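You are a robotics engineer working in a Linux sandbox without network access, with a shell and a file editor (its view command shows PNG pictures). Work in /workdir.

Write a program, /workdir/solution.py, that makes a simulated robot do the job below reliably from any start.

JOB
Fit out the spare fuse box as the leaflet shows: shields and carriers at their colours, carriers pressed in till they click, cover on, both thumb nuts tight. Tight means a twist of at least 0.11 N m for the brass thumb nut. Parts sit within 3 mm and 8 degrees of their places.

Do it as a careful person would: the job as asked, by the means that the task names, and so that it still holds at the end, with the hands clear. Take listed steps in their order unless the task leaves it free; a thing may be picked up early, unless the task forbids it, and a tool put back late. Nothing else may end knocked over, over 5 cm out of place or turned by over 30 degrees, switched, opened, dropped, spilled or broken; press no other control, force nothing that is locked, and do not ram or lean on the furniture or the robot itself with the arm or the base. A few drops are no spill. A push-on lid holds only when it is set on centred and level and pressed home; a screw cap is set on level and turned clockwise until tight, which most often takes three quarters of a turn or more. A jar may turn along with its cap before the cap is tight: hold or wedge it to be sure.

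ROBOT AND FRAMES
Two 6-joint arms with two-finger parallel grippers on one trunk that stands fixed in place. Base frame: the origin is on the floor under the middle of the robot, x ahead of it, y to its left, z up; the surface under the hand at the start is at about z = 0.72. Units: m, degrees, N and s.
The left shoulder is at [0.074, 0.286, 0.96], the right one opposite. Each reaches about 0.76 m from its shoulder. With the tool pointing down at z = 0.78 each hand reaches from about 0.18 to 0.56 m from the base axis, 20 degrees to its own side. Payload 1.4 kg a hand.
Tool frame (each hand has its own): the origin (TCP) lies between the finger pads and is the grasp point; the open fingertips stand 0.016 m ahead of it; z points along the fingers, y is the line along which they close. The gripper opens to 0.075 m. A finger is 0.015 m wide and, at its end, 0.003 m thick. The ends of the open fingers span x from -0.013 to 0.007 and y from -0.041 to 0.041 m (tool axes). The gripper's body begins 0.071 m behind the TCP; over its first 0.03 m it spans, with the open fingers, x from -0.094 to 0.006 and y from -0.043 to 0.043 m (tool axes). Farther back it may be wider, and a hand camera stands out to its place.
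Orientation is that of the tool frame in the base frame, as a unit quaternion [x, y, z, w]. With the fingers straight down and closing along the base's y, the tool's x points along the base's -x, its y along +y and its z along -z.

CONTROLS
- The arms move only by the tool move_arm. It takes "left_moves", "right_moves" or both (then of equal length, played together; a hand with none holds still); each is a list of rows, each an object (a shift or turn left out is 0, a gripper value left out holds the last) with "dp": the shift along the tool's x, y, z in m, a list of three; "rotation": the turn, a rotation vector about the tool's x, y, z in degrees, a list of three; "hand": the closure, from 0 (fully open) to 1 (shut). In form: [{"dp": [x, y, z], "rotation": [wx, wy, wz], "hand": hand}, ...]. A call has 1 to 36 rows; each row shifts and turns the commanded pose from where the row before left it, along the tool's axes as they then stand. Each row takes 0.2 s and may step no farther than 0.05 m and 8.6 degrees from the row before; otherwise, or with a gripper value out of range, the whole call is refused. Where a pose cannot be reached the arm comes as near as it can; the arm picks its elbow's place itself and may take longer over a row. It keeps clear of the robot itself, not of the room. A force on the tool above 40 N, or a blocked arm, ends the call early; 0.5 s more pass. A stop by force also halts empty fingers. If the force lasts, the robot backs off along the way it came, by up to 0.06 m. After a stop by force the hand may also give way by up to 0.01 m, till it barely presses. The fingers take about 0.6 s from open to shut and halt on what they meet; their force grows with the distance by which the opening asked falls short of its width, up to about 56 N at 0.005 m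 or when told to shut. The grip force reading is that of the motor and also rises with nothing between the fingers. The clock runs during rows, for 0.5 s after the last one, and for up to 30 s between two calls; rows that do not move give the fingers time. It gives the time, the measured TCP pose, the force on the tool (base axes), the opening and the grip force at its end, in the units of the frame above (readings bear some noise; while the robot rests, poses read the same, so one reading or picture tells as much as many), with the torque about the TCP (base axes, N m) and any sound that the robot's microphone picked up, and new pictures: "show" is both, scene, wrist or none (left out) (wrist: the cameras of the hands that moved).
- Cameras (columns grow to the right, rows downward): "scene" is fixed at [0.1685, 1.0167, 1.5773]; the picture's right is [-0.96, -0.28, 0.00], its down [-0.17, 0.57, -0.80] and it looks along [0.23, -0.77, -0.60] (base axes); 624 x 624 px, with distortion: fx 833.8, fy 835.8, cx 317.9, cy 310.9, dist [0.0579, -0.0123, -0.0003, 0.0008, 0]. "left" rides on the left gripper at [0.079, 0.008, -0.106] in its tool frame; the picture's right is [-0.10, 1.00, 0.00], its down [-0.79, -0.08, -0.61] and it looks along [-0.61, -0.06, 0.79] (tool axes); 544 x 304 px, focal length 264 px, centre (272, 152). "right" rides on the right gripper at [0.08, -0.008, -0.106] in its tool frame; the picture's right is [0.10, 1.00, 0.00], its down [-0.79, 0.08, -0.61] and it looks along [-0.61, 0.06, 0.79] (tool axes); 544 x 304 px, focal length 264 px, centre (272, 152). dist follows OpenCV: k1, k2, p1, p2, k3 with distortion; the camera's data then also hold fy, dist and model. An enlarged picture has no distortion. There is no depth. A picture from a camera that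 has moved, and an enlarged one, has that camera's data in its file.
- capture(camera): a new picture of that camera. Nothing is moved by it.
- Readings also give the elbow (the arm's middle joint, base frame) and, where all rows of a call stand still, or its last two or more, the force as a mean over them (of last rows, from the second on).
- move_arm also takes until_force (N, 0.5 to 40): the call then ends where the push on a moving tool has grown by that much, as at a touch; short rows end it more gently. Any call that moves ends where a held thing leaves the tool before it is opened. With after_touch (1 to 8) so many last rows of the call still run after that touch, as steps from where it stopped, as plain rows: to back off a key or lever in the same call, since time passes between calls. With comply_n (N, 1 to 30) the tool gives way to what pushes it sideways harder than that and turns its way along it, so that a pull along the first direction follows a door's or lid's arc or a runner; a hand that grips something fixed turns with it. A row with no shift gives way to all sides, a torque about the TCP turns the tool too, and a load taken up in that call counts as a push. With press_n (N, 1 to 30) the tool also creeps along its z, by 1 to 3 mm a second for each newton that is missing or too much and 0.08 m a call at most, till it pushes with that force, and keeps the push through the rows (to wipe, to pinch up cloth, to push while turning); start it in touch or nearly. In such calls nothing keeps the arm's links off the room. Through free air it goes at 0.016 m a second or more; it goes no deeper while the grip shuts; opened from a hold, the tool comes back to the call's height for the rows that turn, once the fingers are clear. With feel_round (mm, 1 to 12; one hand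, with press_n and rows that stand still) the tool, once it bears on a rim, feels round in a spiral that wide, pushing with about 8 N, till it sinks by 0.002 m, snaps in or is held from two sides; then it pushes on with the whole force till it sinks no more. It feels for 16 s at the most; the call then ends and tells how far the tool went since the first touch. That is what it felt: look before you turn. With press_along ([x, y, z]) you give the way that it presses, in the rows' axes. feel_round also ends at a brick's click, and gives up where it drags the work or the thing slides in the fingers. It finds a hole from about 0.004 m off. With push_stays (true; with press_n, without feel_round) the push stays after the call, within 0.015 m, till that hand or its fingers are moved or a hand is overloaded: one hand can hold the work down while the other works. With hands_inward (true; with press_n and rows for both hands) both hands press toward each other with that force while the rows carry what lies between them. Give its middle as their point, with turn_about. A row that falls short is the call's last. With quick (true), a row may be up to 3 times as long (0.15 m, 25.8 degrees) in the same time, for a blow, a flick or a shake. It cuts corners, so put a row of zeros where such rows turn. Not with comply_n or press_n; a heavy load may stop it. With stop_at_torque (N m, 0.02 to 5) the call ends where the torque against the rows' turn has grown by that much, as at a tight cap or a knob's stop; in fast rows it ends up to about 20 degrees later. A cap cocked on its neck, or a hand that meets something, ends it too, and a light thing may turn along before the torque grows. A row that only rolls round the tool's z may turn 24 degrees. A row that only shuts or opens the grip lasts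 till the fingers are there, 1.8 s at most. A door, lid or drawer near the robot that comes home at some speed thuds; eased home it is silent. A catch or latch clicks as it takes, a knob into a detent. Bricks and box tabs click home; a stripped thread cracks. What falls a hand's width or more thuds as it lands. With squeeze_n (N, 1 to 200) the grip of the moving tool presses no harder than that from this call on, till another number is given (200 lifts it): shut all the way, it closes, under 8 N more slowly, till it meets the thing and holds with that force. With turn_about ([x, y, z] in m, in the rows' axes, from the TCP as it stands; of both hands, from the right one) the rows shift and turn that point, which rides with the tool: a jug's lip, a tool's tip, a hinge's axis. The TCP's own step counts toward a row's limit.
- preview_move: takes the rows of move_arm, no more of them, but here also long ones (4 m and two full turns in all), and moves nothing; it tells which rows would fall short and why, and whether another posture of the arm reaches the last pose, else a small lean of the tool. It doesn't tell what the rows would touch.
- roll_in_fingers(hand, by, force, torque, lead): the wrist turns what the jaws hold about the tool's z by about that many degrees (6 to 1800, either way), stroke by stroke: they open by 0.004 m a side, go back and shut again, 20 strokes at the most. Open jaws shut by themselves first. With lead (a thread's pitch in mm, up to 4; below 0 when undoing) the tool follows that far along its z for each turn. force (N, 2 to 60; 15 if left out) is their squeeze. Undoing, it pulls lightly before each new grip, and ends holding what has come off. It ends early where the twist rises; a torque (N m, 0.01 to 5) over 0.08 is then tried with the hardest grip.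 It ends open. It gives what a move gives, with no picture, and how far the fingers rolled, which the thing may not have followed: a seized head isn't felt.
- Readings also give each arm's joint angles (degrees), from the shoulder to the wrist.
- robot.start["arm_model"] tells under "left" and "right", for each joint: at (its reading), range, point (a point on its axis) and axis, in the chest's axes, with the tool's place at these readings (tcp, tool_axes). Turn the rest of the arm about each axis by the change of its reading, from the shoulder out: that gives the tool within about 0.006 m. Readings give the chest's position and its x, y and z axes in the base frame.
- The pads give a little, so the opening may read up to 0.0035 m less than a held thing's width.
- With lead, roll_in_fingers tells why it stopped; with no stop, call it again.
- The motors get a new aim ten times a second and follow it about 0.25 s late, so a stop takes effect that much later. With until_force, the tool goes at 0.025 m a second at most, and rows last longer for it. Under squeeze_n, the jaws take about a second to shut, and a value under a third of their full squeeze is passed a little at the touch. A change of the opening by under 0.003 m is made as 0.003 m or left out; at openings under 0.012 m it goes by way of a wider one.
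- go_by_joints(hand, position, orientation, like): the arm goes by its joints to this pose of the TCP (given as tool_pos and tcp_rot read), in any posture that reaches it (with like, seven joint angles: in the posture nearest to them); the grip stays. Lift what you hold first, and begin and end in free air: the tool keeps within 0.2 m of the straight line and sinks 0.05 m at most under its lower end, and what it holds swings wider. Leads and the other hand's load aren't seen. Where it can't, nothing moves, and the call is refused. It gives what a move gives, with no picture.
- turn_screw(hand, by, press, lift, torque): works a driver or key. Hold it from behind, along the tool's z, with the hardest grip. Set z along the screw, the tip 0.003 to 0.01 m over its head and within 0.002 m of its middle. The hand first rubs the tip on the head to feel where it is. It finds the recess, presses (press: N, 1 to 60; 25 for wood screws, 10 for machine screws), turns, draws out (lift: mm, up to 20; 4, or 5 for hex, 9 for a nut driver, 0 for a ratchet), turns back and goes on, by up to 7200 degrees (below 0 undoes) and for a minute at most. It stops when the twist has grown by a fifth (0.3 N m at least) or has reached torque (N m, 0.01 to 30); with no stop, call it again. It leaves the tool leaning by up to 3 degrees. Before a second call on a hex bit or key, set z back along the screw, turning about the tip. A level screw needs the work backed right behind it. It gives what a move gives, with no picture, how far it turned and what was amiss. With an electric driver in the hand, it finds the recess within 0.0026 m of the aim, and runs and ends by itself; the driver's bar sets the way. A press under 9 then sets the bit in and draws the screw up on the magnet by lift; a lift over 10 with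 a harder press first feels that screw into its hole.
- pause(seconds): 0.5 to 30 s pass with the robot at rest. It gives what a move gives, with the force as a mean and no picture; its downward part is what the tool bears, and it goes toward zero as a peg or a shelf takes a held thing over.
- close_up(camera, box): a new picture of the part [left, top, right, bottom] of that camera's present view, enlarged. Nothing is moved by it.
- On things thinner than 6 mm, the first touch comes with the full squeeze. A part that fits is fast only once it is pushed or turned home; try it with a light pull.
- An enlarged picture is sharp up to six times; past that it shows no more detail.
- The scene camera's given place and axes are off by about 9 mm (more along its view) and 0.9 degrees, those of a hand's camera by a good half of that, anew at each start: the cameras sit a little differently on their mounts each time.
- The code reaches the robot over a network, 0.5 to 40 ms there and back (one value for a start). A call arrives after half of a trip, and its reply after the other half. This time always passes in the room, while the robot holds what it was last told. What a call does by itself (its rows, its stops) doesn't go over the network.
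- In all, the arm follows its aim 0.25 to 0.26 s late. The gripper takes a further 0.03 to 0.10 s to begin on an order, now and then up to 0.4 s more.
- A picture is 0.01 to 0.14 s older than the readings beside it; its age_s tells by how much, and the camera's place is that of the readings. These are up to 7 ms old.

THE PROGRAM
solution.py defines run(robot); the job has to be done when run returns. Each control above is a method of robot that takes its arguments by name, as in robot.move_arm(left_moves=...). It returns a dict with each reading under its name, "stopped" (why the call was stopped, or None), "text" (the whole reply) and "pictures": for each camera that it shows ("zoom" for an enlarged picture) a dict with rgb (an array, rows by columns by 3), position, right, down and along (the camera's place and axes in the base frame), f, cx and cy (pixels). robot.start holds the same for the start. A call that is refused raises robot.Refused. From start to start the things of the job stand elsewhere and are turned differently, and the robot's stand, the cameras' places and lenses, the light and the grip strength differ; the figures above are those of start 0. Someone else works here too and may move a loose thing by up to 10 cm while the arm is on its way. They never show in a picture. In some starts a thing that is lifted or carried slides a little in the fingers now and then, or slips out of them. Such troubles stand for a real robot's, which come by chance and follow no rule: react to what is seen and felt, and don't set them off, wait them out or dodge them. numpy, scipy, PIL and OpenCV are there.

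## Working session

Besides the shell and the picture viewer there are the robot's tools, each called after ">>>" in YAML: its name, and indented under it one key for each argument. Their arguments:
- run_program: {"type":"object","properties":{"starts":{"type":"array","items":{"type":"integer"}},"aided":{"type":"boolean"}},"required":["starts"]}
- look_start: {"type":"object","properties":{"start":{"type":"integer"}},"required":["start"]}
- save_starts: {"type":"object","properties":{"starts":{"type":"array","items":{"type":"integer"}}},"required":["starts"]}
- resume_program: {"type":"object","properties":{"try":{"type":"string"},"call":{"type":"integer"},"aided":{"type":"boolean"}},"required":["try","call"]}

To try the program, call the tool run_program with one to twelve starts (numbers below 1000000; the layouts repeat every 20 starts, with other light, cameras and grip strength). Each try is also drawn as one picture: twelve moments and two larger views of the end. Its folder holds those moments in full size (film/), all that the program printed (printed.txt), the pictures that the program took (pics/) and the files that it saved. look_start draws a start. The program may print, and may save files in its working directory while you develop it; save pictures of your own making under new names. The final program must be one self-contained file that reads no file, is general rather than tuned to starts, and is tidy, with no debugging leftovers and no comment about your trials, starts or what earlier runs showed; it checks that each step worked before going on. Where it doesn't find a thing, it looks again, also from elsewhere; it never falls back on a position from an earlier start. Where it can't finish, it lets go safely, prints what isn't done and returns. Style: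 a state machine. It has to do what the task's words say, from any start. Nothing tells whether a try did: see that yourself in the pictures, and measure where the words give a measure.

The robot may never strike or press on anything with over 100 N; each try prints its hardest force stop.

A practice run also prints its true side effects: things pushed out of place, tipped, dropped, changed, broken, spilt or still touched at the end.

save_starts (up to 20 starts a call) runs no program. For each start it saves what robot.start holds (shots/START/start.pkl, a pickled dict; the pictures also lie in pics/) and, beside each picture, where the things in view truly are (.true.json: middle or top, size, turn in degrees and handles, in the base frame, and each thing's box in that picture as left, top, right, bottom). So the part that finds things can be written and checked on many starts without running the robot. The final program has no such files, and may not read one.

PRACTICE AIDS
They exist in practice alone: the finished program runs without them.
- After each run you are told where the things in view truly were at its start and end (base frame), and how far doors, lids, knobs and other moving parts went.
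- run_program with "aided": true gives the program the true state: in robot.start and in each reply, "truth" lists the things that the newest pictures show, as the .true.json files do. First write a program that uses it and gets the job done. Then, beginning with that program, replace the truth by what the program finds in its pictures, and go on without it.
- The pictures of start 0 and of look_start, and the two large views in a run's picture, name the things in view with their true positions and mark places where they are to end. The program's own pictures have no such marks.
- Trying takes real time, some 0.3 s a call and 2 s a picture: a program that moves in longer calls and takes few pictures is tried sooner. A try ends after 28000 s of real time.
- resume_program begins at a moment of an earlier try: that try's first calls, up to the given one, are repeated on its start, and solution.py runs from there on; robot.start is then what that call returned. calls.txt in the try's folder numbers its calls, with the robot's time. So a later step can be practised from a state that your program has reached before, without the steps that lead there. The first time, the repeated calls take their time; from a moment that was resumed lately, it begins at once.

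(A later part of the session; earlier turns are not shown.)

```bash
cd /workdir && cat src/j_job.py src/h_world.py
```

```text
# ---------------------------------------------------------------- the job

PATIENCE = 12           # setbacks in a row, after which the job is given up
TRAY_VIEWS = ((-0.09, 0.31), (0.07, 0.31), (0, 0.37), (0, 0.25), (-0.11, 0.37), (0.1, 0.37), (0.1, 0.25))


class Job:
    """The state machine: each state is a method that returns the next one."""

    def __init__(self, robot):
        self.arms = self.left, self.right = Arm(robot, 'left'), Arm(robot, 'right')
        self.world = World()
        self.places = [Place(SHIELD, WAYS[way], way_y(way), 0, way) for way in (0, 1, 2, 5, 4, 3)]
        self.places += [Place(CARRIER, WAYS[way], way_y(way), 12, way) for way in (5, 4, 3, 2, 1, 0)]
        self.places += [Place(COVER, 'cream', 0, 0)]
        self.places += [Place(NUT, 'brass', side * STUD, 41) for side in (1, -1)]
        self.arm = self.part = self.place = self.plan = None
        self.goal = self.side = self.origin = None      # where the part in hand goes, and where it was
        self.setbacks = self.refits = self.searches = 0
        self.prepared, self.misses = False, []

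    def run(self):
        state = self.prepare
        while state:
            try:
                P('#', state.__name__, max(a.reply['time'] for a in self.arms))
                state = state()
            except (Setback, self.left.robot.Refused) as trouble:
                print(f'{state.__name__}: {trouble}')
                P('!!', trouble)
                self.setbacks += 1
                state = self.recover if self.setbacks < PATIENCE + 4 else self.report

    def use(self, arm):
        """Make way for an arm."""
        if self.arm not in (None, arm):
            self.arm.park()
        self.arm = arm
        return arm

    def prepare(self):
        for arm in self.arms:
            self.arm = arm
            arm.get_in_step()
            arm.park()
        self.arm = None
        for arm, kinds in ((self.right, (CARRIER, NUT)), (self.left, (SHIELD, COVER))):
            learn_hand(self.use(arm))
            learn_arm(arm, self.world)
            for k, (x, y) in enumerate(TRAY_VIEWS):
                if k < 2 or any(self.lacks(place) for place in self.places if place.kind in kinds):
                    self.world.survey(arm, self.beside_base(x, arm.sign * y))
        self.prepared = True
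        return self.choose

    def beside_base(self, x, y):
        return self.world.base[:3, 3] + (x, y - 0.025, 0)

    def lacks(self, place):
        """Whether fewer parts of a place's sort are known than the box takes."""
        return len(self.world.parts_for(place)) < sum(alike(other, place) for other in self.places)

    def choose(self):
        """Pick the next place in the leaflet's order, a part for it, and an arm and a grip."""
        world = self.world
        place = self.place = next((place for place in self.places if not place.done), None)
        if place is None or self.setbacks >= PATIENCE:
            return self.finish
        if not self.prepared:
            return self.prepare
        if self.lacks(place) and self.searches < len(self.search_views()):
            return self.search
        parts = [p for p in world.parts_for(place) if not (p.place and p.place.done)]
        if not parts:
            print(f'no part is seen for the {place}')
            return self.finish
        parts = [p for p in parts if world.over_base(p.middle)][:1] or parts
        if place.on_stud and parts[0].place is place:
            self.part, self.goal = parts[0], place
            return self.tighten
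        plan = min((self.route(part) for part in parts), key=lambda plan: plan.cost)
        if plan.arm is None:
            for part in parts:
                world.lose(part)
            raise Setback(f'no arm can bring a part for the {place}')
        self.plan, self.part, self.goal, self.side = plan, plan.part, plan.goal, plan.side
        P('==', self.part, '->', self.goal, self.plan.arm.side, round(self.plan.cost, 1), self.plan.grip.yaw, self.plan.grip.lean, self.plan.side)
        return self.pick

    def vacant(self, rests, part):
        others = [p.T for p in self.world.parts if p is not part]
        return [rest for rest in rests if all(norm((T - rest.T)[:2, 3]) > 0.05 for T in others)]

    def table_stops(self, part):
        """Free spots on the table in front of the base; a carrier is laid there on its side."""
        stance = shift(z=0.01) @ ON_SIDE if part.kind is CARRIER else np.eye(4)
        yaws = (0,) if part.kind is COVER else (-90, -45, -135, 0, 180)
        return self.vacant([Rest(part.kind, self.world.base @ flat(-0.115, y * MM, TABLE - PLATE, yaw) @ stance)
                            for y in (-50, 40) for yaw in yaws], part)

    def stops_for(self, part):
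        """Where a part may be left on its way, to be taken on from there with a new grip."""
        if part.lying:
            racks = [Rest(CARRIER, rack.T @ shift(y=y * MM), rack)
                     for rack in self.world.racks for y in (0, 70, -70) if part.kind is CARRIER]
            return self.vacant(racks, part) + self.table_stops(part)
        if part.place or part.kind is COVER:
            return []
        if part.kind is NUT:
            return [Place(NUT, 'brass', y, 41) for y in (-70, 70)]
        return [p for p in self.places if p.kind is part.kind and not p.done and p is not self.place]

    def route(self, part):
        """The plan for a part's next move: to its place, or to a stop if that makes it easier."""
        world, solids = self.world, self.world.solids(part)
        planner = Planner(self.arms, part, solids, self.misses)
        best = Plan() if part.lying else planner.plan(self.place, world)
        for stop in self.stops_for(part) if best.cost > 3.5 else ():
            left = Part(part.kind, part.colour, stop.where(world))
            extra = 6 if left.lying else 1
            plan = planner.plan(stop, world, best.cost - extra)
            if plan.arm is None:
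                continue
            onward = Planner(self.arms, left, solids)
            if left.lying:
                steep = [g for g in onward.grips if g.T[2, 2] < -0.55]
                extra += min(onward.pick_cost(arm, grip) for arm in self.arms for grip in steep) / 2
            elif not part.lying:
                extra += onward.plan(self.place, world).cost / 2
            plan.cost += extra
            best = min(best, plan, key=lambda plan: plan.cost)
        return best

    def search_views(self):
        """Where to look for a missing part: round where it was lost, then all over."""
        lost, own = self.world.lost, 1 if self.place.kind in (SHIELD, COVER) else -1
        sights = (0.28, 0), (0.22, 30), (0.33, -30)
        views = [(lost.middle, *sight) for sight in sights if lost and alike(lost, self.place)]
        return views + [(self.beside_base(x, side * y), *sight) for sight in sights
                        for side in (own, -own) for y in (0.31, 0.15, 0.42, 0) for x in (-0.09, 0.07)]

    def search(self):
        point, distance, yaw = self.search_views()[self.searches]
        self.searches += 1
        arm, lost = self.arm if abs(point[1]) < 0.1 else self.left if point[1] > 0 else self.right, self.world.lost
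        self.world.survey(self.use(arm), point, distance, yaw, lost if lost and alike(lost, self.place) else None)
        return self.choose

    def pick(self):
        arm, world, part, plan = self.use(self.plan.arm), self.world, self.part, self.plan
        if part.kind is COVER:
            arm.travel(world.base @ shift(z=0.02) @ plan.spin @ plan.grip.T)
            world.see_base(arm, [arm.look()])
        self.misses.append((arm.side, plan.grip.yaw))
        if not take(arm, world, part, plan.grip):
            self.setbacks += 0.5
            return self.choose
        rack = world.rack_at(part.T[:3, 3]) if part.kind is CARRIER and not part.lying else None
        self.origin, part.place = part.place or Rest(part.kind, part.T, rack), None
        self.refits, self.searches, self.misses = 0, 0, []
        arm.in_hand = arm.in_hand @ inv(plan.spin)
        arm.rise(0.035, pace=0.008, free=False)
        world.see_held(arm)
        return self.fit

    def fit(self):
        """Bring the held part to its goal and leave it there."""
        arm, world, goal = self.arm, self.world, self.goal
        if isinstance(goal, Rest) and goal.rack:
            set_in_rack(arm, world, goal, self.side)
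        elif isinstance(goal, Rest):
            set_down(arm, goal.tipped(self.side))
        elif goal.kind is SHIELD:
            set_shield(arm, world, goal, self.side)
        elif goal.kind is CARRIER:
            set_carrier(arm, world, goal, self.side)
            if goal is self.place:
                press_carrier(arm)
                if not arm.clicked and world.measure(arm, goal.seat)[2, 3] > 0.003:
                    raise Setback(f'the {goal} does not click')
            let_go(arm)
        elif goal.kind is COVER:
            set_cover(arm, world)
        elif goal.on_stud:
            set_nut(arm, world, goal)
            self.part.place = goal
            return self.tighten
        else:
            arm.travel(goal.where(world) @ shift(z=0.02) @ inv(arm.in_hand))
            world.measure(arm, goal.seat)
            set_down(arm, goal.where(world))
        return self.check

    def tighten(self):
        seat = self.goal.where(self.world)
        arm = max(self.arms, key=lambda arm: strokes_for(arm, seat)[0] + 30 * (arm is self.arm))
        screw_down(self.use(arm), self.world, self.part)
        return self.check

    def check(self):
        """Look whether the part sits where it should."""
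        arm, world, part, goal = self.arm, self.world, self.part, self.goal
        if isinstance(goal, Rest):
            world.lose(part)
            world.survey(arm, part.middle, 0.22)
            return self.choose
        part.place = goal
        if part.kind is COVER:
            view = world.overlook_base(arm)
        else:
            view = arm.look(apply(inv(arm.camera), part.middle))
            world.see_base(arm, [arm.look(), view])
        if part.kind is NUT:
            seated = world.see_again(arm, part, 4) and goal.height(world, part) < 0.004
        else:
            seated = world.sits(arm, part, goal.seat, view) or part.kind is CARRIER
        if seated and goal is self.place:
            part.T, goal.done, self.setbacks = goal.where(world), True, 0
        elif not (world.see_again(arm, part, 4) or world.see_again(arm, part, 10)):
            world.lose(part)
            raise Setback(f'the {part} is not where it was left')
        elif goal is self.place:
            raise Setback(f'the {goal} does not sit well')
        return self.choose

    def recover(self):
        """Get the hand clear, and go on with the part if it is still held."""
        arm, world, part = self.arm, self.world, self.arm.held
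        if part and self.goal.on_stud and arm.gap > 0.008 and arm.holds_fast():
            part.T, part.place = arm.tool @ arm.in_hand, self.goal
        if part is None or arm.clicked or part.place:
            arm.held = None
            arm.grip(min(arm.gap + 0.008, OPEN))
        else:
            arm.grip(0)
        arm.rise(0.035, pace=0.012, free=False)
        if not arm.in_step:
            arm.get_in_step()
        if not world.base_seen:
            world.overlook_base(arm, (20, 0, -20)[int(self.setbacks) % 3])
        if part is None or part.place:
            return self.choose
        if arm.clicked:
            return self.check
        if arm.gap > 0.008:
            return self.replan
        print(f'the {part} has slipped out of the fingers')
        part.T, arm.held = arm.tool @ arm.in_hand, None
        world.lose(part)
        arm.grip(OPEN)
        return self.choose

    def replan(self):
        """Try the goal again with the part as it is now held; failing that, put the part down."""
        arm, world, grip = self.arm, self.world, self.plan.grip
        self.refits += 1
        goals = [self.goal] * (self.refits % 3 > 0 and self.setbacks < PATIENCE) + [self.origin] * (self.refits < 6)
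        goals += self.table_stops(self.part)
        grip.T = inv(arm.in_hand)
        planner = Planner([arm], self.part, world.solids(self.part), grip=grip)
        for goal in goals:
            plan = planner.plan(goal, world)
            if plan.arm:
                self.goal, self.side, arm.in_hand = goal, plan.side, arm.in_hand @ inv(plan.spin)
                P('==', self.part, '-->', goal, plan.cost)
                break
        return self.fit

    def finish(self):
        self.arm.park()
        return self.report

    def report(self):
        for place in self.places:
            if not place.done:
                print(f'not done: the {place}')


def run(robot):
    Job(robot).run()


# ---------------------------------------------------------------- what is where

def viewing_pose(arm, point, distance, yaw=0.0, lean=0.0):
    """A tool pose whose camera shows a point above the fingertips; it leans more if it must."""
    for more in range(0, 45, 5):
        R = hand_pose((0, 0, 0), yaw, lean + more)[:3, :3]
        sight = arm.mount[:3, :3] @ unit(np.array([0, -0.25, 1]))
        T = pose(point - R @ (arm.mount[:3, 3] + distance * sight), R)
        T[2, 3] = max(T[2, 3], CLEAR + 0.04)
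        if arm.room(T) > 6:
            return T
    return None


def alike(a, b):
    return (a.kind, a.colour) == (b.kind, b.colour)


class World:
    """The base, the racks and the parts, as the hand cameras last showed them."""

    def __init__(self):
        self.base, self.base_seen, self.racks, self.parts = None, True, [], []
        self.lost = None        # the part that last went missing

    def solids(self, *without):
        """Everything known to be in the hands' way."""
        return ([s.moved(self.base) for s in (*BASE_SOLIDS, LEAFLET)]
                + [RACK.solid.moved(rack.T) for rack in self.racks]
                + [p.solid() for p in self.parts if p not in without])

    def hiders(self, arm, *without):
        """What may hide an edge from this arm's camera, in the camera's frame."""
        back = inv(arm.camera)
        if arm.held is not None:
            arm.held.T = arm.tool @ arm.in_hand
        return arm.hiders() + [p.solid(0.0003).moved(back) for p in self.parts + self.racks
                               if p not in without and norm(p.middle - arm.tool[:3, 3]) < 0.2]

    def over_base(self, point):
        return BASE_SOLIDS[0].depth(apply(inv(self.base), point) * (1, 1, 0) - 0.01 * Z)[0] > 0

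    def rack_at(self, point):
        return next((rack for rack in self.racks if rack.solid(0.02).depth(point)[0] > 0), None)

    def lose(self, part):
        self.parts.remove(part)
        self.lost = part

    def parts_for(self, place):
        return [p for p in self.parts if alike(p, place)]

    def look_around(self, arm, fallen=None):
        """Enter the loose parts that the camera shows; a fallen one may also lie on top of something."""
        view, count = arm.look(), fallen and len(self.parts_for(fallen))
        for new in find_parts(view, arm.camera, arm.hiders()):
            same = [p for p in self.parts if norm(p.middle - new.middle) < 0.018]
            if self.over_base(new.middle) or self.in_line(arm, new, LEAFLET.moved(self.base)):
                continue
            if any(p.place or p is arm.held for p in same):
                continue
            if same and alike(same[0], new) and same[0].lying == new.lying:
                same[0].T, same[0].score = new.T, max(new.score, same[0].score)
            elif not same or new.score > same[0].score - 0.05:
                self.parts = [p for p in self.parts if p not in same] + [new]
        if fallen and len(self.parts_for(fallen)) <= count:
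            found = [p for floor in FLOORS for p in find_parts(view, arm.camera, arm.hiders(), floor, fallen.kind)
                     if alike(p, fallen) and not self.mistaken(arm, p)]
            self.parts += sorted(found, key=lambda p: p.score)[-1:]
        self.find_racks(arm, view)

    def in_line(self, arm, part, solid):
        """Whether a solid lies on the camera's line of sight through a part."""
        eye = arm.camera[:3, 3]
        return solid.hides(eye, eye + 1.5 * (part.middle - eye)[None])[0]

    def mistaken(self, arm, part):
        """Whether a find lies inside a known thing, or is a known part of its colour or a drawing."""
        doubles = [p.solid(0.002) for p in self.parts if p.colour == part.colour] + [LEAFLET.moved(self.base)]
        return (any(solid.depth(part.middle)[0] > 0 for solid in self.solids())
                or any(self.in_line(arm, part, solid) for solid in doubles))

    def find_racks(self, arm, view):
        """Enter the racks in which the carriers in this picture stand."""
        for part in self.parts:
            if part.kind is CARRIER and not (part.lying or self.over_base(part.middle) or self.rack_at(part.T[:3, 3])):
                guesses = (inv(arm.camera) @ part.T @ shift(y=y) for y in (-0.07, 0, 0.07))
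                fit = max((Fit([view], RACK.shape, T, spread(3, 1.5), self.hiders(arm), reach=4) for T in guesses),
                          key=lambda fit: fit.score * (fit.count > 80))
                P('   rack?', part, fit.score, fit.count)
                if fit.score > 0.6 and fit.count > 80:
                    self.racks.append(Part(RACK, 'black', arm.camera @ fit.T))

    def see_rack(self, arm, rack, views):
        """Measure a rack anew; by what pose it was off."""
        fit = Fit(views, RACK.shape, inv(arm.camera) @ rack.T, spread(4, 1), self.hiders(arm, rack), 3, 6)
        P('   rack', f'{fit.score:.2f}', fit.count, untwist(inv(rack.T) @ arm.camera @ fit.T) / spread(1, 1))
        if fit.score < 0.45:
            raise Setback('the rack is not clearly seen')
        before, rack.T = rack.T, arm.camera @ fit.T
        return rack.T @ inv(before)

    def survey(self, arm, point, distance=0.28, yaw=0.0, fallen=None):
        T = viewing_pose(arm, np.array([*point[:2], TRAY]), distance, yaw)
        if T is not None:
            arm.travel(T)
            self.look_around(arm, fallen)

    def see_again(self, arm, part, search):
        """Measure a resting part anew from where the hand is; False if it isn't there."""
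        guess, hiders = inv(arm.camera) @ part.T, self.hiders(arm, part)
        view = arm.look() if part.kind is COVER else arm.look(apply(inv(arm.camera), part.middle))
        doubt = resting_doubt(part.kind, part.T)
        if self.over_base(part.middle) and part.kind is not NUT:
            doubt, hiders = spread(4, 5), hiders + [FRAME.moved(inv(arm.camera) @ self.base)]
        if search < 5:
            doubt[:3] = 1.5 * MM
        fit = Fit([view], part.kind.shape, guess, doubt, hiders, 3.5 if search > 4 else 2.5, search)
        P('   see', part, f'{fit.score:.2f}', untwist(inv(guess) @ fit.T) / spread(1, 1))
        if convincing(fit):
            part.T = arm.camera @ fit.T
        return convincing(fit)

    def see_held(self, arm):
        """Measure how the held part sits in the fingers, where it may have slid; gives the picture."""
        part, back = arm.held, inv(arm.mount)
        view = arm.look(None if part.kind is COVER else apply(back, (0, 0, 0.022)))
        across = np.abs(arm.in_hand[1, :3]) > 0.7
        doubt = np.r_[np.where(across, 0.7 * MM, 3 * MM), np.radians(np.where(across, 5, 1))]
        slides = [shift(x * MM, 0, z * MM) for z in (0, 3, -3, 6, 9) for x in (0, 4, -4)]
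        pivots = [pose(FINGERTIP) @ turn(Y, angle) @ pose(-FINGERTIP) for angle in (15, -15, 30, -30)]
        fits = []
        for change in slides + pivots:
            fits.append(Fit([view], part.kind.shape, back @ change @ arm.in_hand, doubt, arm.hiders()))
            if fits[0].score > 0.77:
                break
        fit = max(fits, key=lambda fit: fit.score + 0.03 * (fit is fits[0]))
        P('   held', f'{fit.score:.2f}', untwist(inv(back @ arm.in_hand) @ fit.T) / spread(1, 1), fits.index(fit))
        if fit.score < 0.6 or fit.count < 25:
            raise Setback(f'the {part} is not seen in the fingers')
        arm.in_hand = arm.mount @ fit.T
        return view

    def base_guesses(self, arm, view, shape, hiders):
        guess = inv(arm.camera) @ self.base
        yield Fit([view], shape, guess, spread(6, 0.3), hiders, reach=6, tags=('label', 'plate', 'shield')).T
        yield guess
        yield Fit([view], shape, guess, spread(8, 0.5), hiders, reach=5, search=15).T
        found = find_base(view, arm.camera, arm.hiders(), spread(15, 2))
        if found is not None:
            yield found.T

    def see_base(self, arm, views):
        """Measure the base anew, from pictures taken where the hand is; the first is the whole view."""
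        fitted = [p for p in self.parts if p.place and p.place.done and p.kind in (SHIELD, COVER)]
        shape = base_shape(tuple(p.place.way for p in fitted if p.kind is SHIELD), COVER in [p.kind for p in fitted])
        hiders, fits = self.hiders(arm, *fitted), []
        for start in self.base_guesses(arm, views[0], shape, hiders):
            guess = inv(arm.camera) @ levelled(arm.camera @ start, PLATE)
            fits.append(Fit(views, shape, guess, spread(6, 1), hiders, reach=3, start=start))
            if fits[-1].score > 0.76:
                break
        fit = max(fits, key=lambda f: f.score)
        P('   base', f'{fit.score:.2f}', len(fits), fit.count, untwist(inv(self.base) @ arm.camera @ fit.T) / spread(1, 1))
        self.base_seen = fit.score > 0.57
        if not self.base_seen:
            raise Setback('the base is not clearly seen')
        moved = arm.camera @ fit.T @ inv(self.base)
        for part in self.parts:
            if part is not arm.held and self.over_base(part.middle):
                part.T = moved @ part.T
        self.base = arm.camera @ fit.T

    def overlook_base(self, arm, yaw=0):
        """Measure the base from where the whole of it shows; gives the picture."""
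        T = viewing_pose(arm, apply(self.base, (-0.02, 0, 0)), 0.25, yaw, 10)
        if T is not None:
            arm.travel(T)
        view = arm.look()
        self.see_base(arm, [view])
        return view

    def sits(self, arm, part, seat, view):
        """Whether a part shows in its seat: held to the seat's level it fits as well as left free."""
        guess = inv(arm.camera) @ self.base @ seat
        hiders = self.hiders(arm, part) + [FRAME.moved(guess)] * (part.kind is SHIELD)
        level = Fit([view], part.kind.shape, guess, np.r_[spread(2, 0)[:2], 1e-4, 0.003, 0.003, 0.03], hiders, 2.5)
        free = Fit([view], part.kind.shape, guess, spread(4, 5), hiders, 3.5, 4)
        P('  sits', part, f'{level.score:.2f} {free.score:.2f}', *(untwist(inv(guess) @ f.T) / spread(1, 1) for f in (level, free)))
        slack = 0.08 if tilt_of(inv(guess) @ free.T) < 4 else 0.02
        play = 0.0018 if part.kind is SHIELD else 0.0027
        return level.score > max(0.6, free.score - slack) and norm((level.T - guess)[:3, 3]) < play

    def measure(self, arm, seat):
        """The held part's pose in the frame of a seat on the base, from new pictures."""
        near = self.see_held(arm)
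        self.see_base(arm, [arm.look(), near])
        return inv(self.base @ seat) @ arm.tool @ arm.in_hand


def learn_hand(arm):
    for x, y, yaw in ((0.4, 0.36, 0), (0.42, 0.22, 20), (0.4, 0.42, -30), (0.36, 0.3, 50)):
        arm.move(hand_pose((x, arm.sign * y, 0.9), arm.sign * yaw, 10), pace=0.035)
        if arm.find_fingers():
            return
    raise Setback(f'the {arm.side} camera does not show its fingers well')


def learn_arm(arm, world):
    """Look at the base from several postures, to learn how far the readings are off."""
    views = ((0, 0.27, 0, 5), (0.05, 0.2, 0, 25), (-0.03, 0.22, -55, 5), (0.08, 0.22, -15, -5),
             (0.08, 0.22, 40, 15), (0, 0.2, -30, 30), (0.03, 0.3, 15, 15), (-0.05, 0.3, -10, 20))
    for along, distance, yaw, lean in views:
        middle = shift(0.45, 0.05, PLATE) if world.base is None else world.base
        T = viewing_pose(arm, apply(middle, (-0.02, arm.sign * along, 0)), distance, arm.sign * yaw, lean)
        if T is None:
            continue
        arm.move(T, pace=0.035, rest=5)
        fit = find_base(arm.look(), arm.camera, arm.hiders(), spread(15, 4))
        if fit is not None:
            if world.base is None:
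                world.base = levelled(arm.camera @ fit.T, PLATE)
            arm.calibrate(world.base, fit)
        if len(arm.sightings) >= 6:
            break
    if len(arm.sightings) < 3:
        raise Setback('the base is not to be seen')
```

```bash
cd /workdir && cat src/f_find.py src/g_plan.py
```

```text
# ---------------------------------------------------------------- finding things

def tints(rgb):
    """How strongly colours are blue, yellow, red and green."""
    r, g, b = np.moveaxis(rgb, -1, 0)
    top = rgb.max(-1) + 15
    return {'blue': (b - r) / top - 0.5 * np.maximum(g - b, 0) / top,
            'yellow': (np.minimum(r, g) - b - np.abs(r - g)) / top,
            'red': (r - np.maximum(g, b) - 2 * np.maximum(g - b, 0)) / top,
            'green': (g - np.maximum(r, b)) / top * 1.5}


def blobs(field, levels, smallest=12):
    """Outlines of the patches in which a field passes each of the levels."""
    for level in levels:
        mask = cv2.morphologyEx((field > level).astype(np.uint8), cv2.MORPH_OPEN, np.ones((3, 3)))
        for outline in cv2.findContours(mask, cv2.RETR_EXTERNAL, cv2.CHAIN_APPROX_SIMPLE)[0]:
            if cv2.contourArea(outline) >= smallest:
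                yield cv2.convexHull(outline)[:, 0].astype(np.float32)


def centroid(outline):
    m = cv2.moments(outline)
    return np.array([m['m10'], m['m01']]) / m['m00']


def on_level(view, camera, uv, z):
    """Where the rays through pixels meet the level z."""
    rays = view.rays(uv) @ camera[:3, :3].T
    return camera[:3, 3] + rays * (z - camera[2, 3]) / np.minimum(rays[..., 2:], -0.02)


def label_places():
    return np.array([(-45.85, way_y(way), 0) for way in range(6)]) * MM


def labels_agree(view, T, hiders):
    """Whether the coloured labels that show have their ways' colours, with the base at T."""
    votes = []
    for place, colour in zip(label_places(), WAYS):
        C = apply(T, place + np.array([(x, y, 0) for x in (-4.6, 4.6) for y in (-8, 0, 8)]) * MM)
        uv = view.project(C)
        free = view.inside(uv) & (C[:, 2] > 0.02)
        for solid in hiders:
            free &= ~solid.hides(np.zeros(3), C)
        if free.sum() >= 3 and colour != 'white':
            tint = tints(np.median(view.colours(uv[free]), axis=0))
            votes.append(max(tint, key=tint.get) == colour and tint[colour] > 0.06)
    return sum(votes) >= 2 and sum(votes) > 0.6 * len(votes)


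def find_base(view, camera, hiders, doubt):
    """The base's fit, from its row of coloured labels; `doubt` is that of the camera's pose."""
    spots = []
    for colour, field in tints(view.blurred(0.8)).items():
        for outline in blobs(field, (0.15, 0.3)):
            area = cv2.contourArea(on_level(view, camera, outline, PLATE)[:, :2].astype(np.float32))
            if 90 < area / MM ** 2 < 450:
                spots.append((WAYS.index(colour), on_level(view, camera, centroid(outline), PLATE)))
    places, guesses = label_places(), []
    for (i, a), (j, b) in itertools.combinations(sorted(spots, key=lambda s: s[0]), 2):
        if i < j and 0.8 < norm(b - a) / norm(places[j] - places[i]) < 1.25:
            R = rot(Z, np.degrees(np.arctan2(a[0] - b[0], b[1] - a[1])))
            T = pose((a + b) / 2 - R @ (places[i] + places[j]) / 2, R)
            backing = {k for k, p in spots if norm(apply(T, places[k]) - p) < 0.007}
            guesses.append((len(backing) + (j - i) / 10, T))
    fits = []
    for _, T in sorted(guesses, key=lambda g: -g[0])[:6]:
        guess = inv(camera) @ T
        rough = Fit([view], BASE, guess, doubt, hiders, reach=5, tags=('label',))
        fit = Fit([view], BASE, guess, doubt, hiders, reach=5, start=rough.T)
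        if fit.share('label')[0] > 0.5 and fit.score > 0.3 and labels_agree(view, fit.T, hiders):
            fits.append(fit)
    return max(fits, key=lambda fit: fit.score, default=None)


class Part:
    """A loose part: its sort, colour and pose, and how well it was seen."""

    def __init__(self, kind, colour, T, score=0.0):
        self.kind, self.colour, self.T, self.score = kind, colour, T, score
        self.place = None

    def __str__(self):
        return f'{self.colour} {self.kind.name}'

    @property
    def middle(self):
        return apply(self.T, (self.kind.lo + self.kind.hi) / 2)

    @property
    def lying(self):
        return tilt_of(self.T) > 45

    def solid(self, grow=0.0):
        return self.kind.solid.moved(self.T, grow)


ON_SIDE = turn(X, 90)
FLOORS = TRAY + np.arange(0, 0.06, 0.014)       # levels on which a fallen part may come to lie
RESTS = (   # a sort, its pose on a floor at z = 0, and the box in mm that shows as one patch
    (SHIELD, np.eye(4), (-24, -12, 0), (24, 12, 12)),
    (SHIELD, shift(z=0.012) @ ON_SIDE, (-24, -12, 0), (24, 12, 12)),
    (CARRIER, shift(z=0.019), (-22, -10, 14), (22, 10, 22)),
    (CARRIER, shift(z=0.019), (-22, -10, 0), (22, 10, 22)),
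    (CARRIER, shift(z=0.010) @ ON_SIDE, (-22, -10, 14), (22, 10, 22)),
    (CARRIER, shift(z=0.010) @ ON_SIDE, (-22, -10, 0), (22, 10, 22)),
    (CARRIER, shift(z=0.022) @ turn(X, 180), (-22, -10, 0), (22, 10, 22)),
    (COVER, np.eye(4), (-32, -117, 40), (32, 117, 41)),
    (NUT, np.eye(4), (-8.5, -8.5, 0), (8.5, 8.5, 12)))


def paleness(rgb):
    return rgb.min(-1) / (rgb.max(-1) + 1)


def colour_name(kind, rgb):
    """The name of a colour that this sort of part may have, or None."""
    r, g, b = rgb
    if kind is NUT:
        return 'brass' if paleness(rgb) < 0.65 and 0.66 * r < g < 0.98 * r and b < g and r > 50 else None
    tint = tints(rgb)
    best = max(tint, key=tint.get)
    if kind is not COVER and tint[best] > 0.2:
        return best
    if paleness(rgb) > 0.72 and rgb.max() > 140:
        return 'cream' if kind is COVER else 'white'
    return None


def colour_of(view, kind, T, hiders=()):
    """The colour of a part at T in the camera's frame; None unless its faces and marks look right."""
    faces = []
    for paint, normal, spots in kind.shape.faces:
        C = apply(T, spots)
        uv, facing = view.project(C), -unit(C.mean(0)) @ T[:3, :3] @ normal
        free = view.inside(uv)
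        for solid in hiders:
            free &= ~solid.hides(np.zeros(3), C)
        if facing > 0.4 and free.mean() > 0.6:
            faces.append((facing * free.sum(), paint, view.colours(uv[free])))
    painted = lambda name: [rgb for _, paint, rgb in sorted(faces, key=lambda f: -f[0]) if paint == name]
    if not painted('own'):
        return None
    own = np.median(painted('own')[0], axis=0)
    even = lambda rgb: np.mean(norm(rgb - np.median(rgb, axis=0)) < 0.3 * rgb.max() + 10) > 0.75
    marks = [np.sort(rgb.max(1))[:2].mean() < 0.75 * own.max() for rgb in painted('hole')]
    marks += [paleness(grey) > 0.6 and norm(grey - own) > 0.25 * own.max() and even(rgb)
              for rgb in painted('window') for grey in [np.median(rgb, axis=0)]]
    marks = marks or [np.median(paleness(rgb)) > 0.65 and np.median(rgb) > 130 and even(rgb)
                      for rgb in painted('pale')[:1]]
    if not (marks and all(marks) and even(painted('own')[0])):
        return None
    name = colour_name(kind, own)
    shaded = [colour_name(kind, np.median(rgb, axis=0)) for rgb in painted('own')[1:] + painted('hole')]
    return 'yellow' if name == 'white' and shaded.count('yellow') > len(shaded) / 2 else name


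def convincing(fit):
    """Whether both a part's outline and its smaller marks were found."""
    body, count = fit.share('body')
    return count >= 25 and body > 0.55 and fit.score > 0.64 and fit.share('mark', 'blade')[0] > 0.45


def outline_of(view, kind, T):
    return cv2.convexHull(view.project(apply(T, corners(kind.lo, kind.hi))).astype(np.float32))


def stands_out(view, kind, T):
    """Whether a pale part at T is paler than what lies around it."""
    outline = outline_of(view, kind, T).round().astype(np.int32)
    masks = [cv2.fillConvexPoly(np.zeros((view.height, view.width), np.uint8), outline, 1)]
    masks += [cv2.dilate(masks[0], np.ones((size, size))) for size in (7, 11)]
    light = view.blurred(0.7).min(-1)
    return np.percentile(light[masks[2] > masks[1]], 75) < 0.78 * np.percentile(light[masks[0] > 0], 80)


def patch_guesses(view, camera, outline, rest, floor):
    """Poses in which a resting part would show as this patch, each with its overlap."""
    kind, stance, lo, hi = rest
    box = apply(stance, corners(lo, hi) * MM)
    middle, area, back = box.mean(0), cv2.contourArea(outline), inv(camera)
    spot = on_level(view, camera, centroid(outline), floor + middle[2])
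    if not (0.2 < spot[0] < 0.73 and abs(spot[1]) < 0.72):
        return []
    guesses = []
    for yaw in [0] if kind is NUT else range(0, 180, 3 if kind is COVER else 9):
        T = pose(spot, rot(Z, yaw)) @ pose(-middle)
        shown = cv2.convexHull(view.project(apply(back @ T, box)).astype(np.float32))[:, 0]
        size = cv2.contourArea(shown)
        if not 0.3 < area / size < 2.2:
            return []
        common = cv2.intersectConvexConvex(shown, outline)[0]
        guesses.append((common / (size + area - common), yaw))
    overlap, yaw = max(guesses)
    ways = (0, 180) if kind is CARRIER and tilt_of(stance) > 45 else (0,)
    slides = (0, -0.02, 0.02, -0.04, 0.04) if kind is COVER else (0,)
    return [(overlap, pose(spot, rot(Z, yaw + way)) @ shift(y=slide) @ pose(-middle) @ stance)
            for way in ways for slide in slides]


def find_parts(view, camera, hiders, floor=TRAY - 0.001, fallen=None):
    """All loose parts that a picture shows resting on about that level, or fallen ones of one sort."""
    rgb = view.blurred(0.7)
    fields = [(field, (0.2, 0.35), (SHIELD, CARRIER)) for field in tints(rgb).values()]
    fields.append((rgb.min(-1), range(120, 245, 20), (SHIELD, CARRIER, COVER, NUT)))
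    fields.append(((rgb[..., 1] - rgb[..., 2]) / (rgb.max(-1) + 15), (0.15, 0.3, 0.42), (NUT,)))
    guesses = []
    for field, levels, kinds in fields:
        for outline in blobs(field, levels, 60):
            for rest in RESTS:
                if rest[0] in kinds and fallen in (None, rest[0]):
                    guesses += [(overlap, rest[0], T) for overlap, T in
                                patch_guesses(view, camera, outline, rest, floor) if overlap > 0.5]
    tried, found = [], []
    for _, kind, T in sorted(guesses, key=lambda g: -g[0]):
        if any(k is kind and norm((T - U)[:3, 3]) < 0.004 and abs(T[:3, 0] @ U[:3, 0]) > 0.97
               and T[:3, 2] @ U[:3, 2] > 0.9 for k, U in tried):
            continue
        tried.append((kind, T))
        doubt = spread(8, 6) if fallen else resting_doubt(kind, T)
        fit = Fit([view], kind.shape, inv(camera) @ T, doubt, hiders, reach=3.5, search=10 if kind is COVER else 5)
        if convincing(fit):
            colour = colour_of(view, kind, fit.T, hiders)
            if colour in ('white', 'cream') and not stands_out(view, kind, fit.T):
                colour = None
            if colour or kind is CARRIER:
                found.append((Part(kind, colour, camera @ fit.T, fit.score), outline_of(view, kind, fit.T)))
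    kept = []
    for part, outline in sorted(found, key=lambda f: -f[0].score - 0.05 * bool(f[0].colour)):
        if all(cv2.intersectConvexConvex(outline, other)[0] < 0.5 * min(map(cv2.contourArea, (outline, other)))
               for _, other in kept):
            kept.append((part, outline))
    return [part for part, _ in kept if part.colour]


def resting_doubt(kind, T):
    """How a resting part may differ from a guess: along the floor much, off it little."""
    up = np.abs(T[2, :3]) > 0.7
    return np.r_[np.where(up, 3 * MM, 10 * MM), np.radians(np.where(up & (kind is not NUT), 10, 1))]


# ---------------------------------------------------------------- choosing a grip

SPARE = 0.012           # the fingers come down this much wider than a part
LET_GO = 0.005          # and open by this much to leave it


def clearance(T, gap, solids):
    """The least distance from the hand at T to these bodies and to the trays' floor."""
    P = apply(T, hand_points(round(gap / MM)))
    near = (solid for solid in solids if solid.depth(T[:3, 3]) > -0.2)
    return min([P[:, 2].min() - TRAY + 0.002] + [-solid.depth(P).max() for solid in near])


class Grip:
    """A way to hold a part: the tool's pose in the part's frame, and the width between the pads."""

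    def __init__(self, part, yaw, lean, aside=0.0):
        self.yaw, self.lean, self.aside = yaw, lean, aside
        level = flat(0, 0, 0, np.degrees(np.arctan2(part.T[1, 0], part.T[0, 0])) + yaw)
        stance = np.eye(4) if part.kind is NUT else pose(R=(inv(level) @ part.T)[:3, :3].round())
        box = apply(stance, part.kind.handle)
        if part.lying:
            box = apply(stance, corners(part.kind.lo, part.kind.hi))
        lo, hi = box.min(0), box.max(0)
        hand = hand_pose((0, 0, 0), 0, lean)
        tips = apply(hand, (FINGERTIP, HEEL))
        bottom = lo[2] + (0.004 + abs(aside) / 2) * part.lying
        middle = (lo + hi) / 2 - 0.6 * tips[0] - 0.4 * tips[1]
        hand[:3, 3] = middle[0] + aside, middle[1], bottom - tips[:, 2].min()
        self.T = inv(stance) @ hand
        if part.kind is NUT:
            self.T = turn(Z, yaw) @ self.T
        self.width, self.depth = hi[1] - lo[1], hi[2] - bottom

    @property
    def cost(self):
        """Grips across the short way of a part, with a little lean, hold best."""
        return abs(self.lean - 10) / 25 + abs(self.width - 0.02) * 30 + abs(self.aside) * 200


def grips_for(part):
    yaws = range(0, 360, {COVER: 180, NUT: 30}.get(part.kind, 90))
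    leans, asides = (-30, -20, -10, 0, 10, 20, 28, 35), (0,)
    if part.lying:
        leans, asides = (-38, *leans, 42), (0, 0.006, -0.006)
    grips = [Grip(part, *choice) for choice in itertools.product(yaws, leans, asides)]
    return [grip for grip in grips if grip.width + SPARE < OPEN]


def strain(arm, T, gap, solids):
    """How hard it is to work at a tool pose and above it; infinite where it can't be done."""
    room = arm.room(T) if T[2, 2] < -0.72 else 0
    if room > 3.5:
        room = min(room, arm.room(shift(z=0.085) @ T) + 1)
    free = clearance(T, gap, solids) / MM if room > 3.5 else -9
    if free < -2:
        return np.inf
    return max(0, 14 - room) / 5 + max(0, 4 - free) / 2 + max(0, 1 - free) * 4 + abs(heading_of(T)) / 200


class Plan:
    """An arm, its grip on a part, and where and how it leaves the part."""

    def __init__(self, cost=np.inf, arm=None, part=None, grip=None, goal=None, side=0, spin=0):
        self.cost, self.arm, self.part, self.grip = cost, arm, part, grip
        self.goal, self.side, self.spin = goal, side, turn(Z, spin)


class Planner:
    """Finds the easiest way to take one part to a goal.

    `misses` are the hands and grips that have failed on it; with a `grip` given, it is held that way.
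    """

    def __init__(self, arms, part, solids, misses=(), grip=None):
        self.arms, self.part, self.solids, self.misses = arms, part, solids, misses
        self.grips = [grip] if grip else sorted(grips_for(part), key=lambda grip: grip.cost)
        self.known = {(arms[0], grip): 0.0}

    def pick_cost(self, arm, grip):
        part = self.part
        if (arm, grip) not in self.known:
            blades = [blade.moved(part.T) for blade in BLADES if part.kind is CARRIER and part.lying]
            self.known[arm, grip] = (grip.cost + self.misses.count((arm.side, grip.yaw)) ** 2
                                     + strain(arm, part.T @ grip.T, grip.width + SPARE, self.solids + blades))
        return self.known[arm, grip]

    def plan(self, goal, world, limit=np.inf):
        """The best plan to a goal; it has no arm if none costs less than the limit."""
        best, entries = Plan(limit), goal.entries(world)
        spins = range(0, 360, 30 if self.part.kind is NUT else 180)
        for grip, arm, side, spin in itertools.product(self.grips, self.arms, entries, spins):
            if grip.cost >= best.cost:
                continue
            cost = self.pick_cost(arm, grip) + goal.bother(grip, side)
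            if cost < best.cost:
                cost += max(strain(arm, T @ turn(Z, spin) @ grip.T, grip.width + LET_GO, self.solids)
                            for T in entries[side])
            if cost < best.cost:
                best = Plan(cost, arm, self.part, grip, goal, side, spin)
        return best
```

```bash
cd /workdir && cat src/i_skills.py
```

```text
# ---------------------------------------------------------------- handling

FREE_TWIST = 0.05       # N m, about what the joints' friction reads as
TIGHT = 0.19            # N m over that friction, well above the 0.11 asked for


def take(arm, world, part, grip):
    """Come down on a part by sight and shut the fingers on it; False if it has moved."""
    planned = part.T
    arm.travel(shift(z=0.05) @ part.T @ grip.T)
    arm.grip(grip.width + SPARE)
    for tries in range(7):
        if not world.see_again(arm, part, 4 if tries else 14):
            world.lose(part)
            arm.rise(0.05 * (tries > 0))
            world.look_around(arm)
            return False
        if np.abs(untwist(inv(planned) @ part.T) / spread(14, 12)).max() > 1:
            return False
        goal = part.T @ grip.T
        along, across, up = (turn(Z, -heading_of(goal)) @ (arm.tool - goal))[:3, 3] / MM
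        P('   off', np.array([along, across, up]))
        fine = np.array([1.8 if part.kind is NUT else 3, 3.5, 0.15 * grip.depth / MM])
        if (np.abs([along, across, up]) < fine * (1 + np.array([0.12, 0.12, 0.3]) * tries)).all():
            break
        above = up > grip.depth / MM and (up > 25 or max(abs(along), abs(across)) > 3.5)
        arm.move(shift(z=above * (grip.depth + 0.006)) @ goal, pace=0.012)
    else:
        raise Setback(f'the fingers do not get down to the {part}')
    arm.grip(0, 25 if part.kind is SHIELD else 45)
    P('   gap', arm.gap, grip.width, arm.reply[arm.side + '_grasp_force'])
    if abs(arm.gap - grip.width + 0.001) > 0.003:
        arm.grip(grip.width + SPARE)
        raise Setback(f'the fingers missed the {part}')
    arm.held, arm.in_hand, arm.clicked = part, inv(arm.tool) @ part.T, False
    arm.in_hand[1, 3] = inv(grip.T)[1, 3]
    return True


def let_go(arm, spare=LET_GO):
    arm.held.T, arm.held = arm.tool @ arm.in_hand, None
    arm.grip(arm.gap + 0.001 + spare)
    arm.rise(0.04, pace=0.012, free=False)


class Place:
    """Where a part belongs on the base."""

    def __init__(self, kind, colour, y, z, way=None):
        self.kind, self.colour, self.way, self.seat = kind, colour, way, shift(0, y * MM, z * MM)
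        self.on_stud, self.done = abs(y) == STUD, False

    def __str__(self):
        return f'{self.colour} {self.kind.name}' + (f' in way {self.way + 1}' if self.way is not None else '')

    def where(self, world):
        return world.base @ self.seat

    def height(self, world, part):
        return (inv(self.where(world)) @ part.T)[2, 3]

    def bother(self, grip, side):
        """A nut is brought onto its stud well only if the camera sees it from above."""
        return self.on_stud * ((grip.lean - 5) / 10) ** 2

    def entries(self, world):
        """For each side that the part may tilt to, its poses on its way in."""
        S = self.where(world)
        if self.kind is SHIELD:
            return {side: [S @ tilted_shield(side, 0, 1)] for side in (1, -1)}
        if self.kind is CARRIER:
            return {side: [S @ tilted_carrier(side, 0, 4, 0), S] for side in (1, -1)}
        return {0: [S]}


class Rest:
    """Where a part is left for a while, in a rack or on a level face; let go tilted, it rights itself."""

    done = on_stud = False

    def __init__(self, kind, T, rack=None):
        self.kind, self.T, self.rack = kind, T, rack

    def __str__(self):
        return 'rack' if self.rack else 'table'

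    def where(self, world):
        return self.T

    def tipped(self, tilt):
        """The part's pose there when it is tilted onto one of its long edges."""
        T, box = self.T @ turn(X, tilt), corners(self.kind.lo, self.kind.hi)
        return shift(z=apply(self.T, box)[:, 2].min() - apply(T, box)[:, 2].min()) @ T

    def bother(self, grip, tilt):
        return (tilt / 22) ** 2

    def entries(self, world):
        return {tilt: [self.tipped(tilt)] for tilt in (0, 10, -10, 20, -20, 30, -30)}


def tilted_shield(side, inward, height):
    """A shield's pose over its seat, with its near corner low: so many mm inward and up."""
    corner = np.array([-24, side * 12, 0]) * MM
    return pose(corner + np.array([inward, -side * inward, height]) * MM,
                rot(Y, -4.5) @ rot(X, -side * 9)) @ pose(-corner)


def tilted_carrier(side, along, across, height):
    """A carrier's pose over its seat, with its blades' low corners so many mm from the slots' middle."""
    return pose(np.array([along, side * across, height]) * MM,
                rot(X, -side * 12)) @ shift(0, -side * 0.00375, 0.018)


def set_shield(arm, world, place, side):
    """Put the shield's low corner into its pocket, slide it into the pocket's corner and let go."""
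    corner, pushes = np.array([-24, side * 12, 0]) * MM, 0
    arm.travel(world.base @ place.seat @ tilted_shield(side, 3, 26) @ inv(arm.in_hand))
    for _ in range(12):
        E = world.measure(arm, place.seat)
        x, y, z = (apply(E, corner) - corner) * (1, -side, 1) / MM
        P('  corner', np.array([x, y, z]), np.degrees(rotvec(E[:3, :3])))
        S = world.base @ place.seat
        if z > 13 or z > 3 and min(x, y) < 0.7:
            pushes = 0
            arm.hover(S @ tilted_shield(side, 3, 9))
        elif z > 3:
            arm.lead(*[S @ tilted_shield(side, 3, height) for height in ((6, -1) if z > 6 else [1 - z])])
        elif max(x, y) > 0.4 and pushes < 3:
            pushes += 1
            arm.lead(S @ tilted_shield(side, -2 - pushes, min(-0.5, 0.3 - z)))
        else:
            return let_go(arm)
    raise Setback(f'the {arm.held} does not go into its pocket')


def set_carrier(arm, world, place, side):
    """Sweep the blades' low corners into the shield's slots, then set the carrier upright."""
    way, step = 1, 'hover'
    arm.travel(world.base @ place.seat @ tilted_carrier(side, -4.5, 1, 20) @ inv(arm.in_hand))
    for _ in range(16):
        E = world.measure(arm, place.seat)
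        x, y, z = apply(E, (0, side * 0.00375, -0.018)) * (way, side, 1) / MM
        P('  blade', step, np.array([x, y, z]), np.degrees(rotvec(E[:3, :3])))
        S = world.base @ place.seat
        tilted = lambda along, across, height: S @ tilted_carrier(side, way * along, across, height)
        if step == 'upright':
            if z < -3.5:
                return
            way, step = -way, 'hover'
            arm.rise(0.008, free=False)
        if step == 'hover':
            if z > 9 or not -9 < x < -1.5:
                arm.hover(tilted(-4.5, 1, 5))
            else:
                arm.lead(tilted(min(x, -4), 1, -2.5), tilted(5, 1, -3), pace=0.0015)
                step = 'sweep'
        elif x > 3.3 and z > -1.5:
            way = -way
            arm.lead(tilted(5, 1, -3), pace=0.0015)
        else:
            arm.lead(tilted(0, 6.5, -5), S @ shift(z=0.009), S @ shift(z=0.006), pace=0.003)
            step = 'upright'
    raise Setback(f'the {arm.held} does not go into its shield')


def press_carrier(arm):
    """Press harder and harder till the carrier clicks, then ease off."""
    since = arm.q
    for newtons in (5, 9, 13, 17, 21, 25, 29, 32, 34, 34, 34):
        arm.push(newtons, arm.in_hand[:3, 3], since)
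        P('  push', newtons, 'snap' * arm.clicked)
        if arm.clicked:
            break
    for share in (0.5, 0):
        arm.push(share * newtons, arm.in_hand[:3, 3], since)


def cover_pose(first, second):
    """The cover's pose with its holes so many mm off their places; the first is by the switch."""
    a, b = (np.add(off, (0, y, 41)) * MM for off, y in ((first, -STUD), (second, STUD)))
    y = unit(b - a)
    x = unit(np.cross(y, Z))
    return pose(a, np.c_[x, y, np.cross(x, y)]) @ shift(0, STUD * MM, -0.041)


def set_cover(arm, world):
    """Lower the cover round the studs, and dab one hole onto its stud and then the other.

    The cover hides the base, so it is the cover's sinking that tells when a stud is through.
    """
    def lead(first, second, pace=0.003):
        arm.lead(world.base @ cover_pose(first, second), pace=pace)
        E = inv(world.base) @ arm.tool @ arm.in_hand
        holes = np.array([apply(E, (0, y * MM, 0.041)) / MM - (0, y, 41) for y in (-STUD, STUD)])
        P('  holes', np.array(first), np.array(second), *holes)
        return holes

    def dab(hole, asides, lead_hole):
        aim = np.zeros(2)
        for aside in asides:
            lead_hole((*aim + aside, 17))
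            *landed, height = lead_hole((*aim + aside, 3))[hole]
            if height < 8:
                return
            lead_hole((*landed, 22))
            world.see_held(arm)
            aim = np.clip(aim - 0.4 * (landed - aside), -3, 3)
        raise Setback('the cover does not find a stud')

    arm.travel(world.base @ shift(z=0.062) @ inv(arm.in_hand))
    world.see_held(arm)
    arm.hover(world.base @ shift(z=0.055))
    for heights in ((40, 40), (24, 30)):
        if (lead(heights[0] * Z, heights[1] * Z, 0.005)[:, 2] - heights).max() > 6:
            raise Setback('the cover meets something on its way down')
    world.see_held(arm)
    spiral = [rot(Z, 137 * k)[:2, 0] * (1.5 + 0.15 * k) * (k > 1) for k in range(24)]
    dab(0, spiral, lambda off: lead(off, (*off[:2], 14 + off[2] / 2)))
    across = [np.array([x, 0]) for x in (0, 0, 2, -2, 3.5, -3.5, 1, -1, 5, -5)]
    dab(1, across, lambda off: lead((0, 0, 1), (off[0], 0, off[2])))
    for x in (0, 2, -2):
        if lead((x, 0, -5), (x, 0, -5))[:, 2].max() < 2:
            break
    let_go(arm)


def set_down(arm, T):
    """Stand the held part on a level face, by leading it a little below its pose there."""
    arm.travel(shift(z=0.015) @ T @ inv(arm.in_hand))
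    arm.hover(shift(z=0.008) @ T)
    arm.lead(shift(z=-0.005) @ T, pace=0.003)
    let_go(arm)


def set_in_rack(arm, world, rest, tilt):
    """Sweep a carrier's blades across a rack's top till they drop into its slots, and let go."""
    corner = np.array([0, np.sign(-tilt) * 0.00375, -0.018])
    sunk = -apply(inv(rest.T) @ rest.tipped(tilt), corner)[2] / MM
    way, swept, presses = 1, False, 0

    def at(along, height):
        return rest.T @ shift(way * along * MM, 0, (sunk + height) * MM) @ inv(rest.T) @ rest.tipped(tilt)

    arm.travel(at(-3.5, 22) @ inv(arm.in_hand))
    for _ in range(16):
        near = world.see_held(arm)
        rest.T = world.see_rack(arm, rest.rack, [arm.look(), near]) @ rest.T
        x, _, z = apply(inv(rest.T) @ arm.tool @ arm.in_hand, corner) * (way, 1, 1) / MM
        P('  rack', x, z, sunk)
        if z < 3 - sunk:
            return let_go(arm, 0.01)
        if z < -2.5:
            presses += 1
            if presses > 3:
                break
            arm.lead(at(0, -sunk - 3), pace=0.003)
        elif swept or z > 9 or not 1 < abs(x) < 6:
            if swept:
                arm.rise(0.007, free=False)
            arm.hover(at(-3, 5))
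            swept = False
        else:
            way, swept = -way if x > 0 else way, True
            arm.lead(at(-abs(x), -3), at(5, -4.5), pace=0.0015)
    raise Setback(f'the {arm.held} does not go into the rack')


def set_nut(arm, world, place):
    """Stand the nut on the stud's tip, again and again, till it sinks to the thread; start it there.

    The camera errs most along its line of sight. How much, the tip's known height shows.
    """
    def at(xy, height):
        return place.where(world) @ pose((np.r_[xy, height] + error) * MM)

    aim, aside, error, on_tip = np.zeros(2), np.zeros(2), np.zeros(3), [TIP - 1]
    arm.travel(at(aim, 21) @ inv(arm.in_hand))
    world.measure(arm, place.seat)
    sight = (inv(place.where(world)) @ arm.camera)[:3, 3]
    for hop in range(16):
        arm.hover(at(aim + aside, 13.5 if hop else 16))
        arm.lead(at(aim + aside, 3))
        seen = world.measure(arm, place.seat)[:3, 3] / MM
        by_stud = seen - sight * (seen[:2] @ sight[:2]) / (sight[:2] @ sight[:2])
        centred = norm(by_stud[:2]) < 1.6 and abs(by_stud[2] - THREAD) < 1.8
        P('  nut', aim, aside, seen, by_stud, centred, np.median(on_tip))
        if centred:
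            turn_nut(arm, world, heading_of(arm.tool) - 40, 20, [FREE_TWIST] * 5)
        else:
            on_tip.append(seen[2])
        if centred and seen[2] < np.median(on_tip) - 2 or arm.holds_fast():
            return let_go(arm, 0.012)
        error = sight / sight[2] * (np.median(on_tip) - TIP)
        miss = (seen - error)[:2]
        aim = np.clip(aim - 0.5 * (miss - aside), -3, 3)
        aside = rot(Z, 130 * hop)[:2, 0] * 1.3 * (norm(miss) < 1.3)
    raise Setback('the nut does not go onto its stud')


def strokes_for(arm, seat):
    """The grip with which a hand can be carried farthest round a stud, and its last and first heading."""
    choices = []
    for lean in (10, 15, 20, 25):
        grip = shift(z=-0.0005) @ Grip(Part(NUT, 'brass', np.eye(4)), 0, lean).T
        room = {heading: arm.room(flat(*seat[:3, 3], heading) @ grip) for heading in range(-160, 161, 10)}
        for good, run in itertools.groupby(room, lambda heading: room[heading] > 9):
            run = list(run)[-21:]
            choices.append((good * (run[-1] - run[0]), grip, run[0], run[-1]))
    return max(choices, key=lambda choice: choice[0])


def grip_on_stud(arm, world, nut, grip, heading):
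    """Bring the open fingers round a nut on its stud by sight, and shut them."""
    world.see_base(arm, [arm.look()])
    seat = nut.place.where(world)
    if not (world.see_again(arm, nut, 4) or world.see_again(arm, nut, 9)):
        nut.T = seat @ shift(z=nut.place.height(world, nut))
    goal = pose((*nut.T[:2, 3], seat[2, 3]), seat[:3, :3] @ rot(Z, heading - yaw_of(seat))) @ grip
    if (arm.tool - goal)[2, 3] > 0.012:
        arm.move(shift(z=0.014) @ goal)
    for _ in range(3):
        P('   off', (inv(goal) @ arm.tool)[:3, 3] / MM, 'nut at', (inv(seat) @ nut.T)[:3, 3] / MM)
        if (np.abs(inv(goal) @ arm.tool)[:3, 3] < np.array([2.5, 2.5, 1.8]) * MM).all():
            break
        arm.move(goal)
    arm.grip(0, 40)
    if arm.gap < 0.016:
        world.lose(nut)
        raise Setback('the nut is not on its stud')
    arm.in_hand = inv(arm.tool) @ nut.T
    arm.in_hand[1, 3] = 0


def turn_nut(arm, world, last, step, twists):
    """Turn the gripped nut clockwise in steps, to the heading `last`; True once it is tight.

    `twists` gathers the readings so far, most of which are only the joints' friction.
    """
    axis = pose((arm.tool @ arm.in_hand)[:3, 3], world.base[:3, :3])
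    grip, heading = inv(axis) @ arm.tool, heading_of(arm.tool)
    while heading > last:
        heading = max(heading - (3 if twists[-1] > np.median(twists) + 0.08 else step), last)
        if arm.room(axis @ turn(Z, heading - heading_of(axis @ grip)) @ grip) < 4:
            break
        arm.swing(shift(z=-0.002) @ axis, grip, heading)
        twists.append(arm.twist)
        if min(twists[-2:]) > np.median(twists) + TIGHT:
            return True
    return False


def screw_down(arm, world, nut):
    """Screw a nut down its stud, stroke by stroke, till it bears the twist; the fingers end open."""
    sweep, grip, last, first = strokes_for(arm, nut.place.where(world))
    arm.travel(flat(*nut.place.where(world)[:3, 3] + 0.022 * Z, first) @ grip)
    arm.grip(0.032)
    twists = [FREE_TWIST] * 5
    for stroke in range(4000 // max(sweep, 60)):
        grip_on_stud(arm, world, nut, grip, first)
        n = len(twists)
        tight = turn_nut(arm, world, last, sweep if nut.place.height(world, nut) > 0.003 else 25, twists)
        P('  stroke', stroke, first, last, np.array(twists[n:]))
        arm.grip(0.032)
        if tight:
            return arm.rise(0.04, pace=0.012, free=False)
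        arm.swing(nut.place.where(world), grip, first)
    raise Setback('the nut does not get tight')
```

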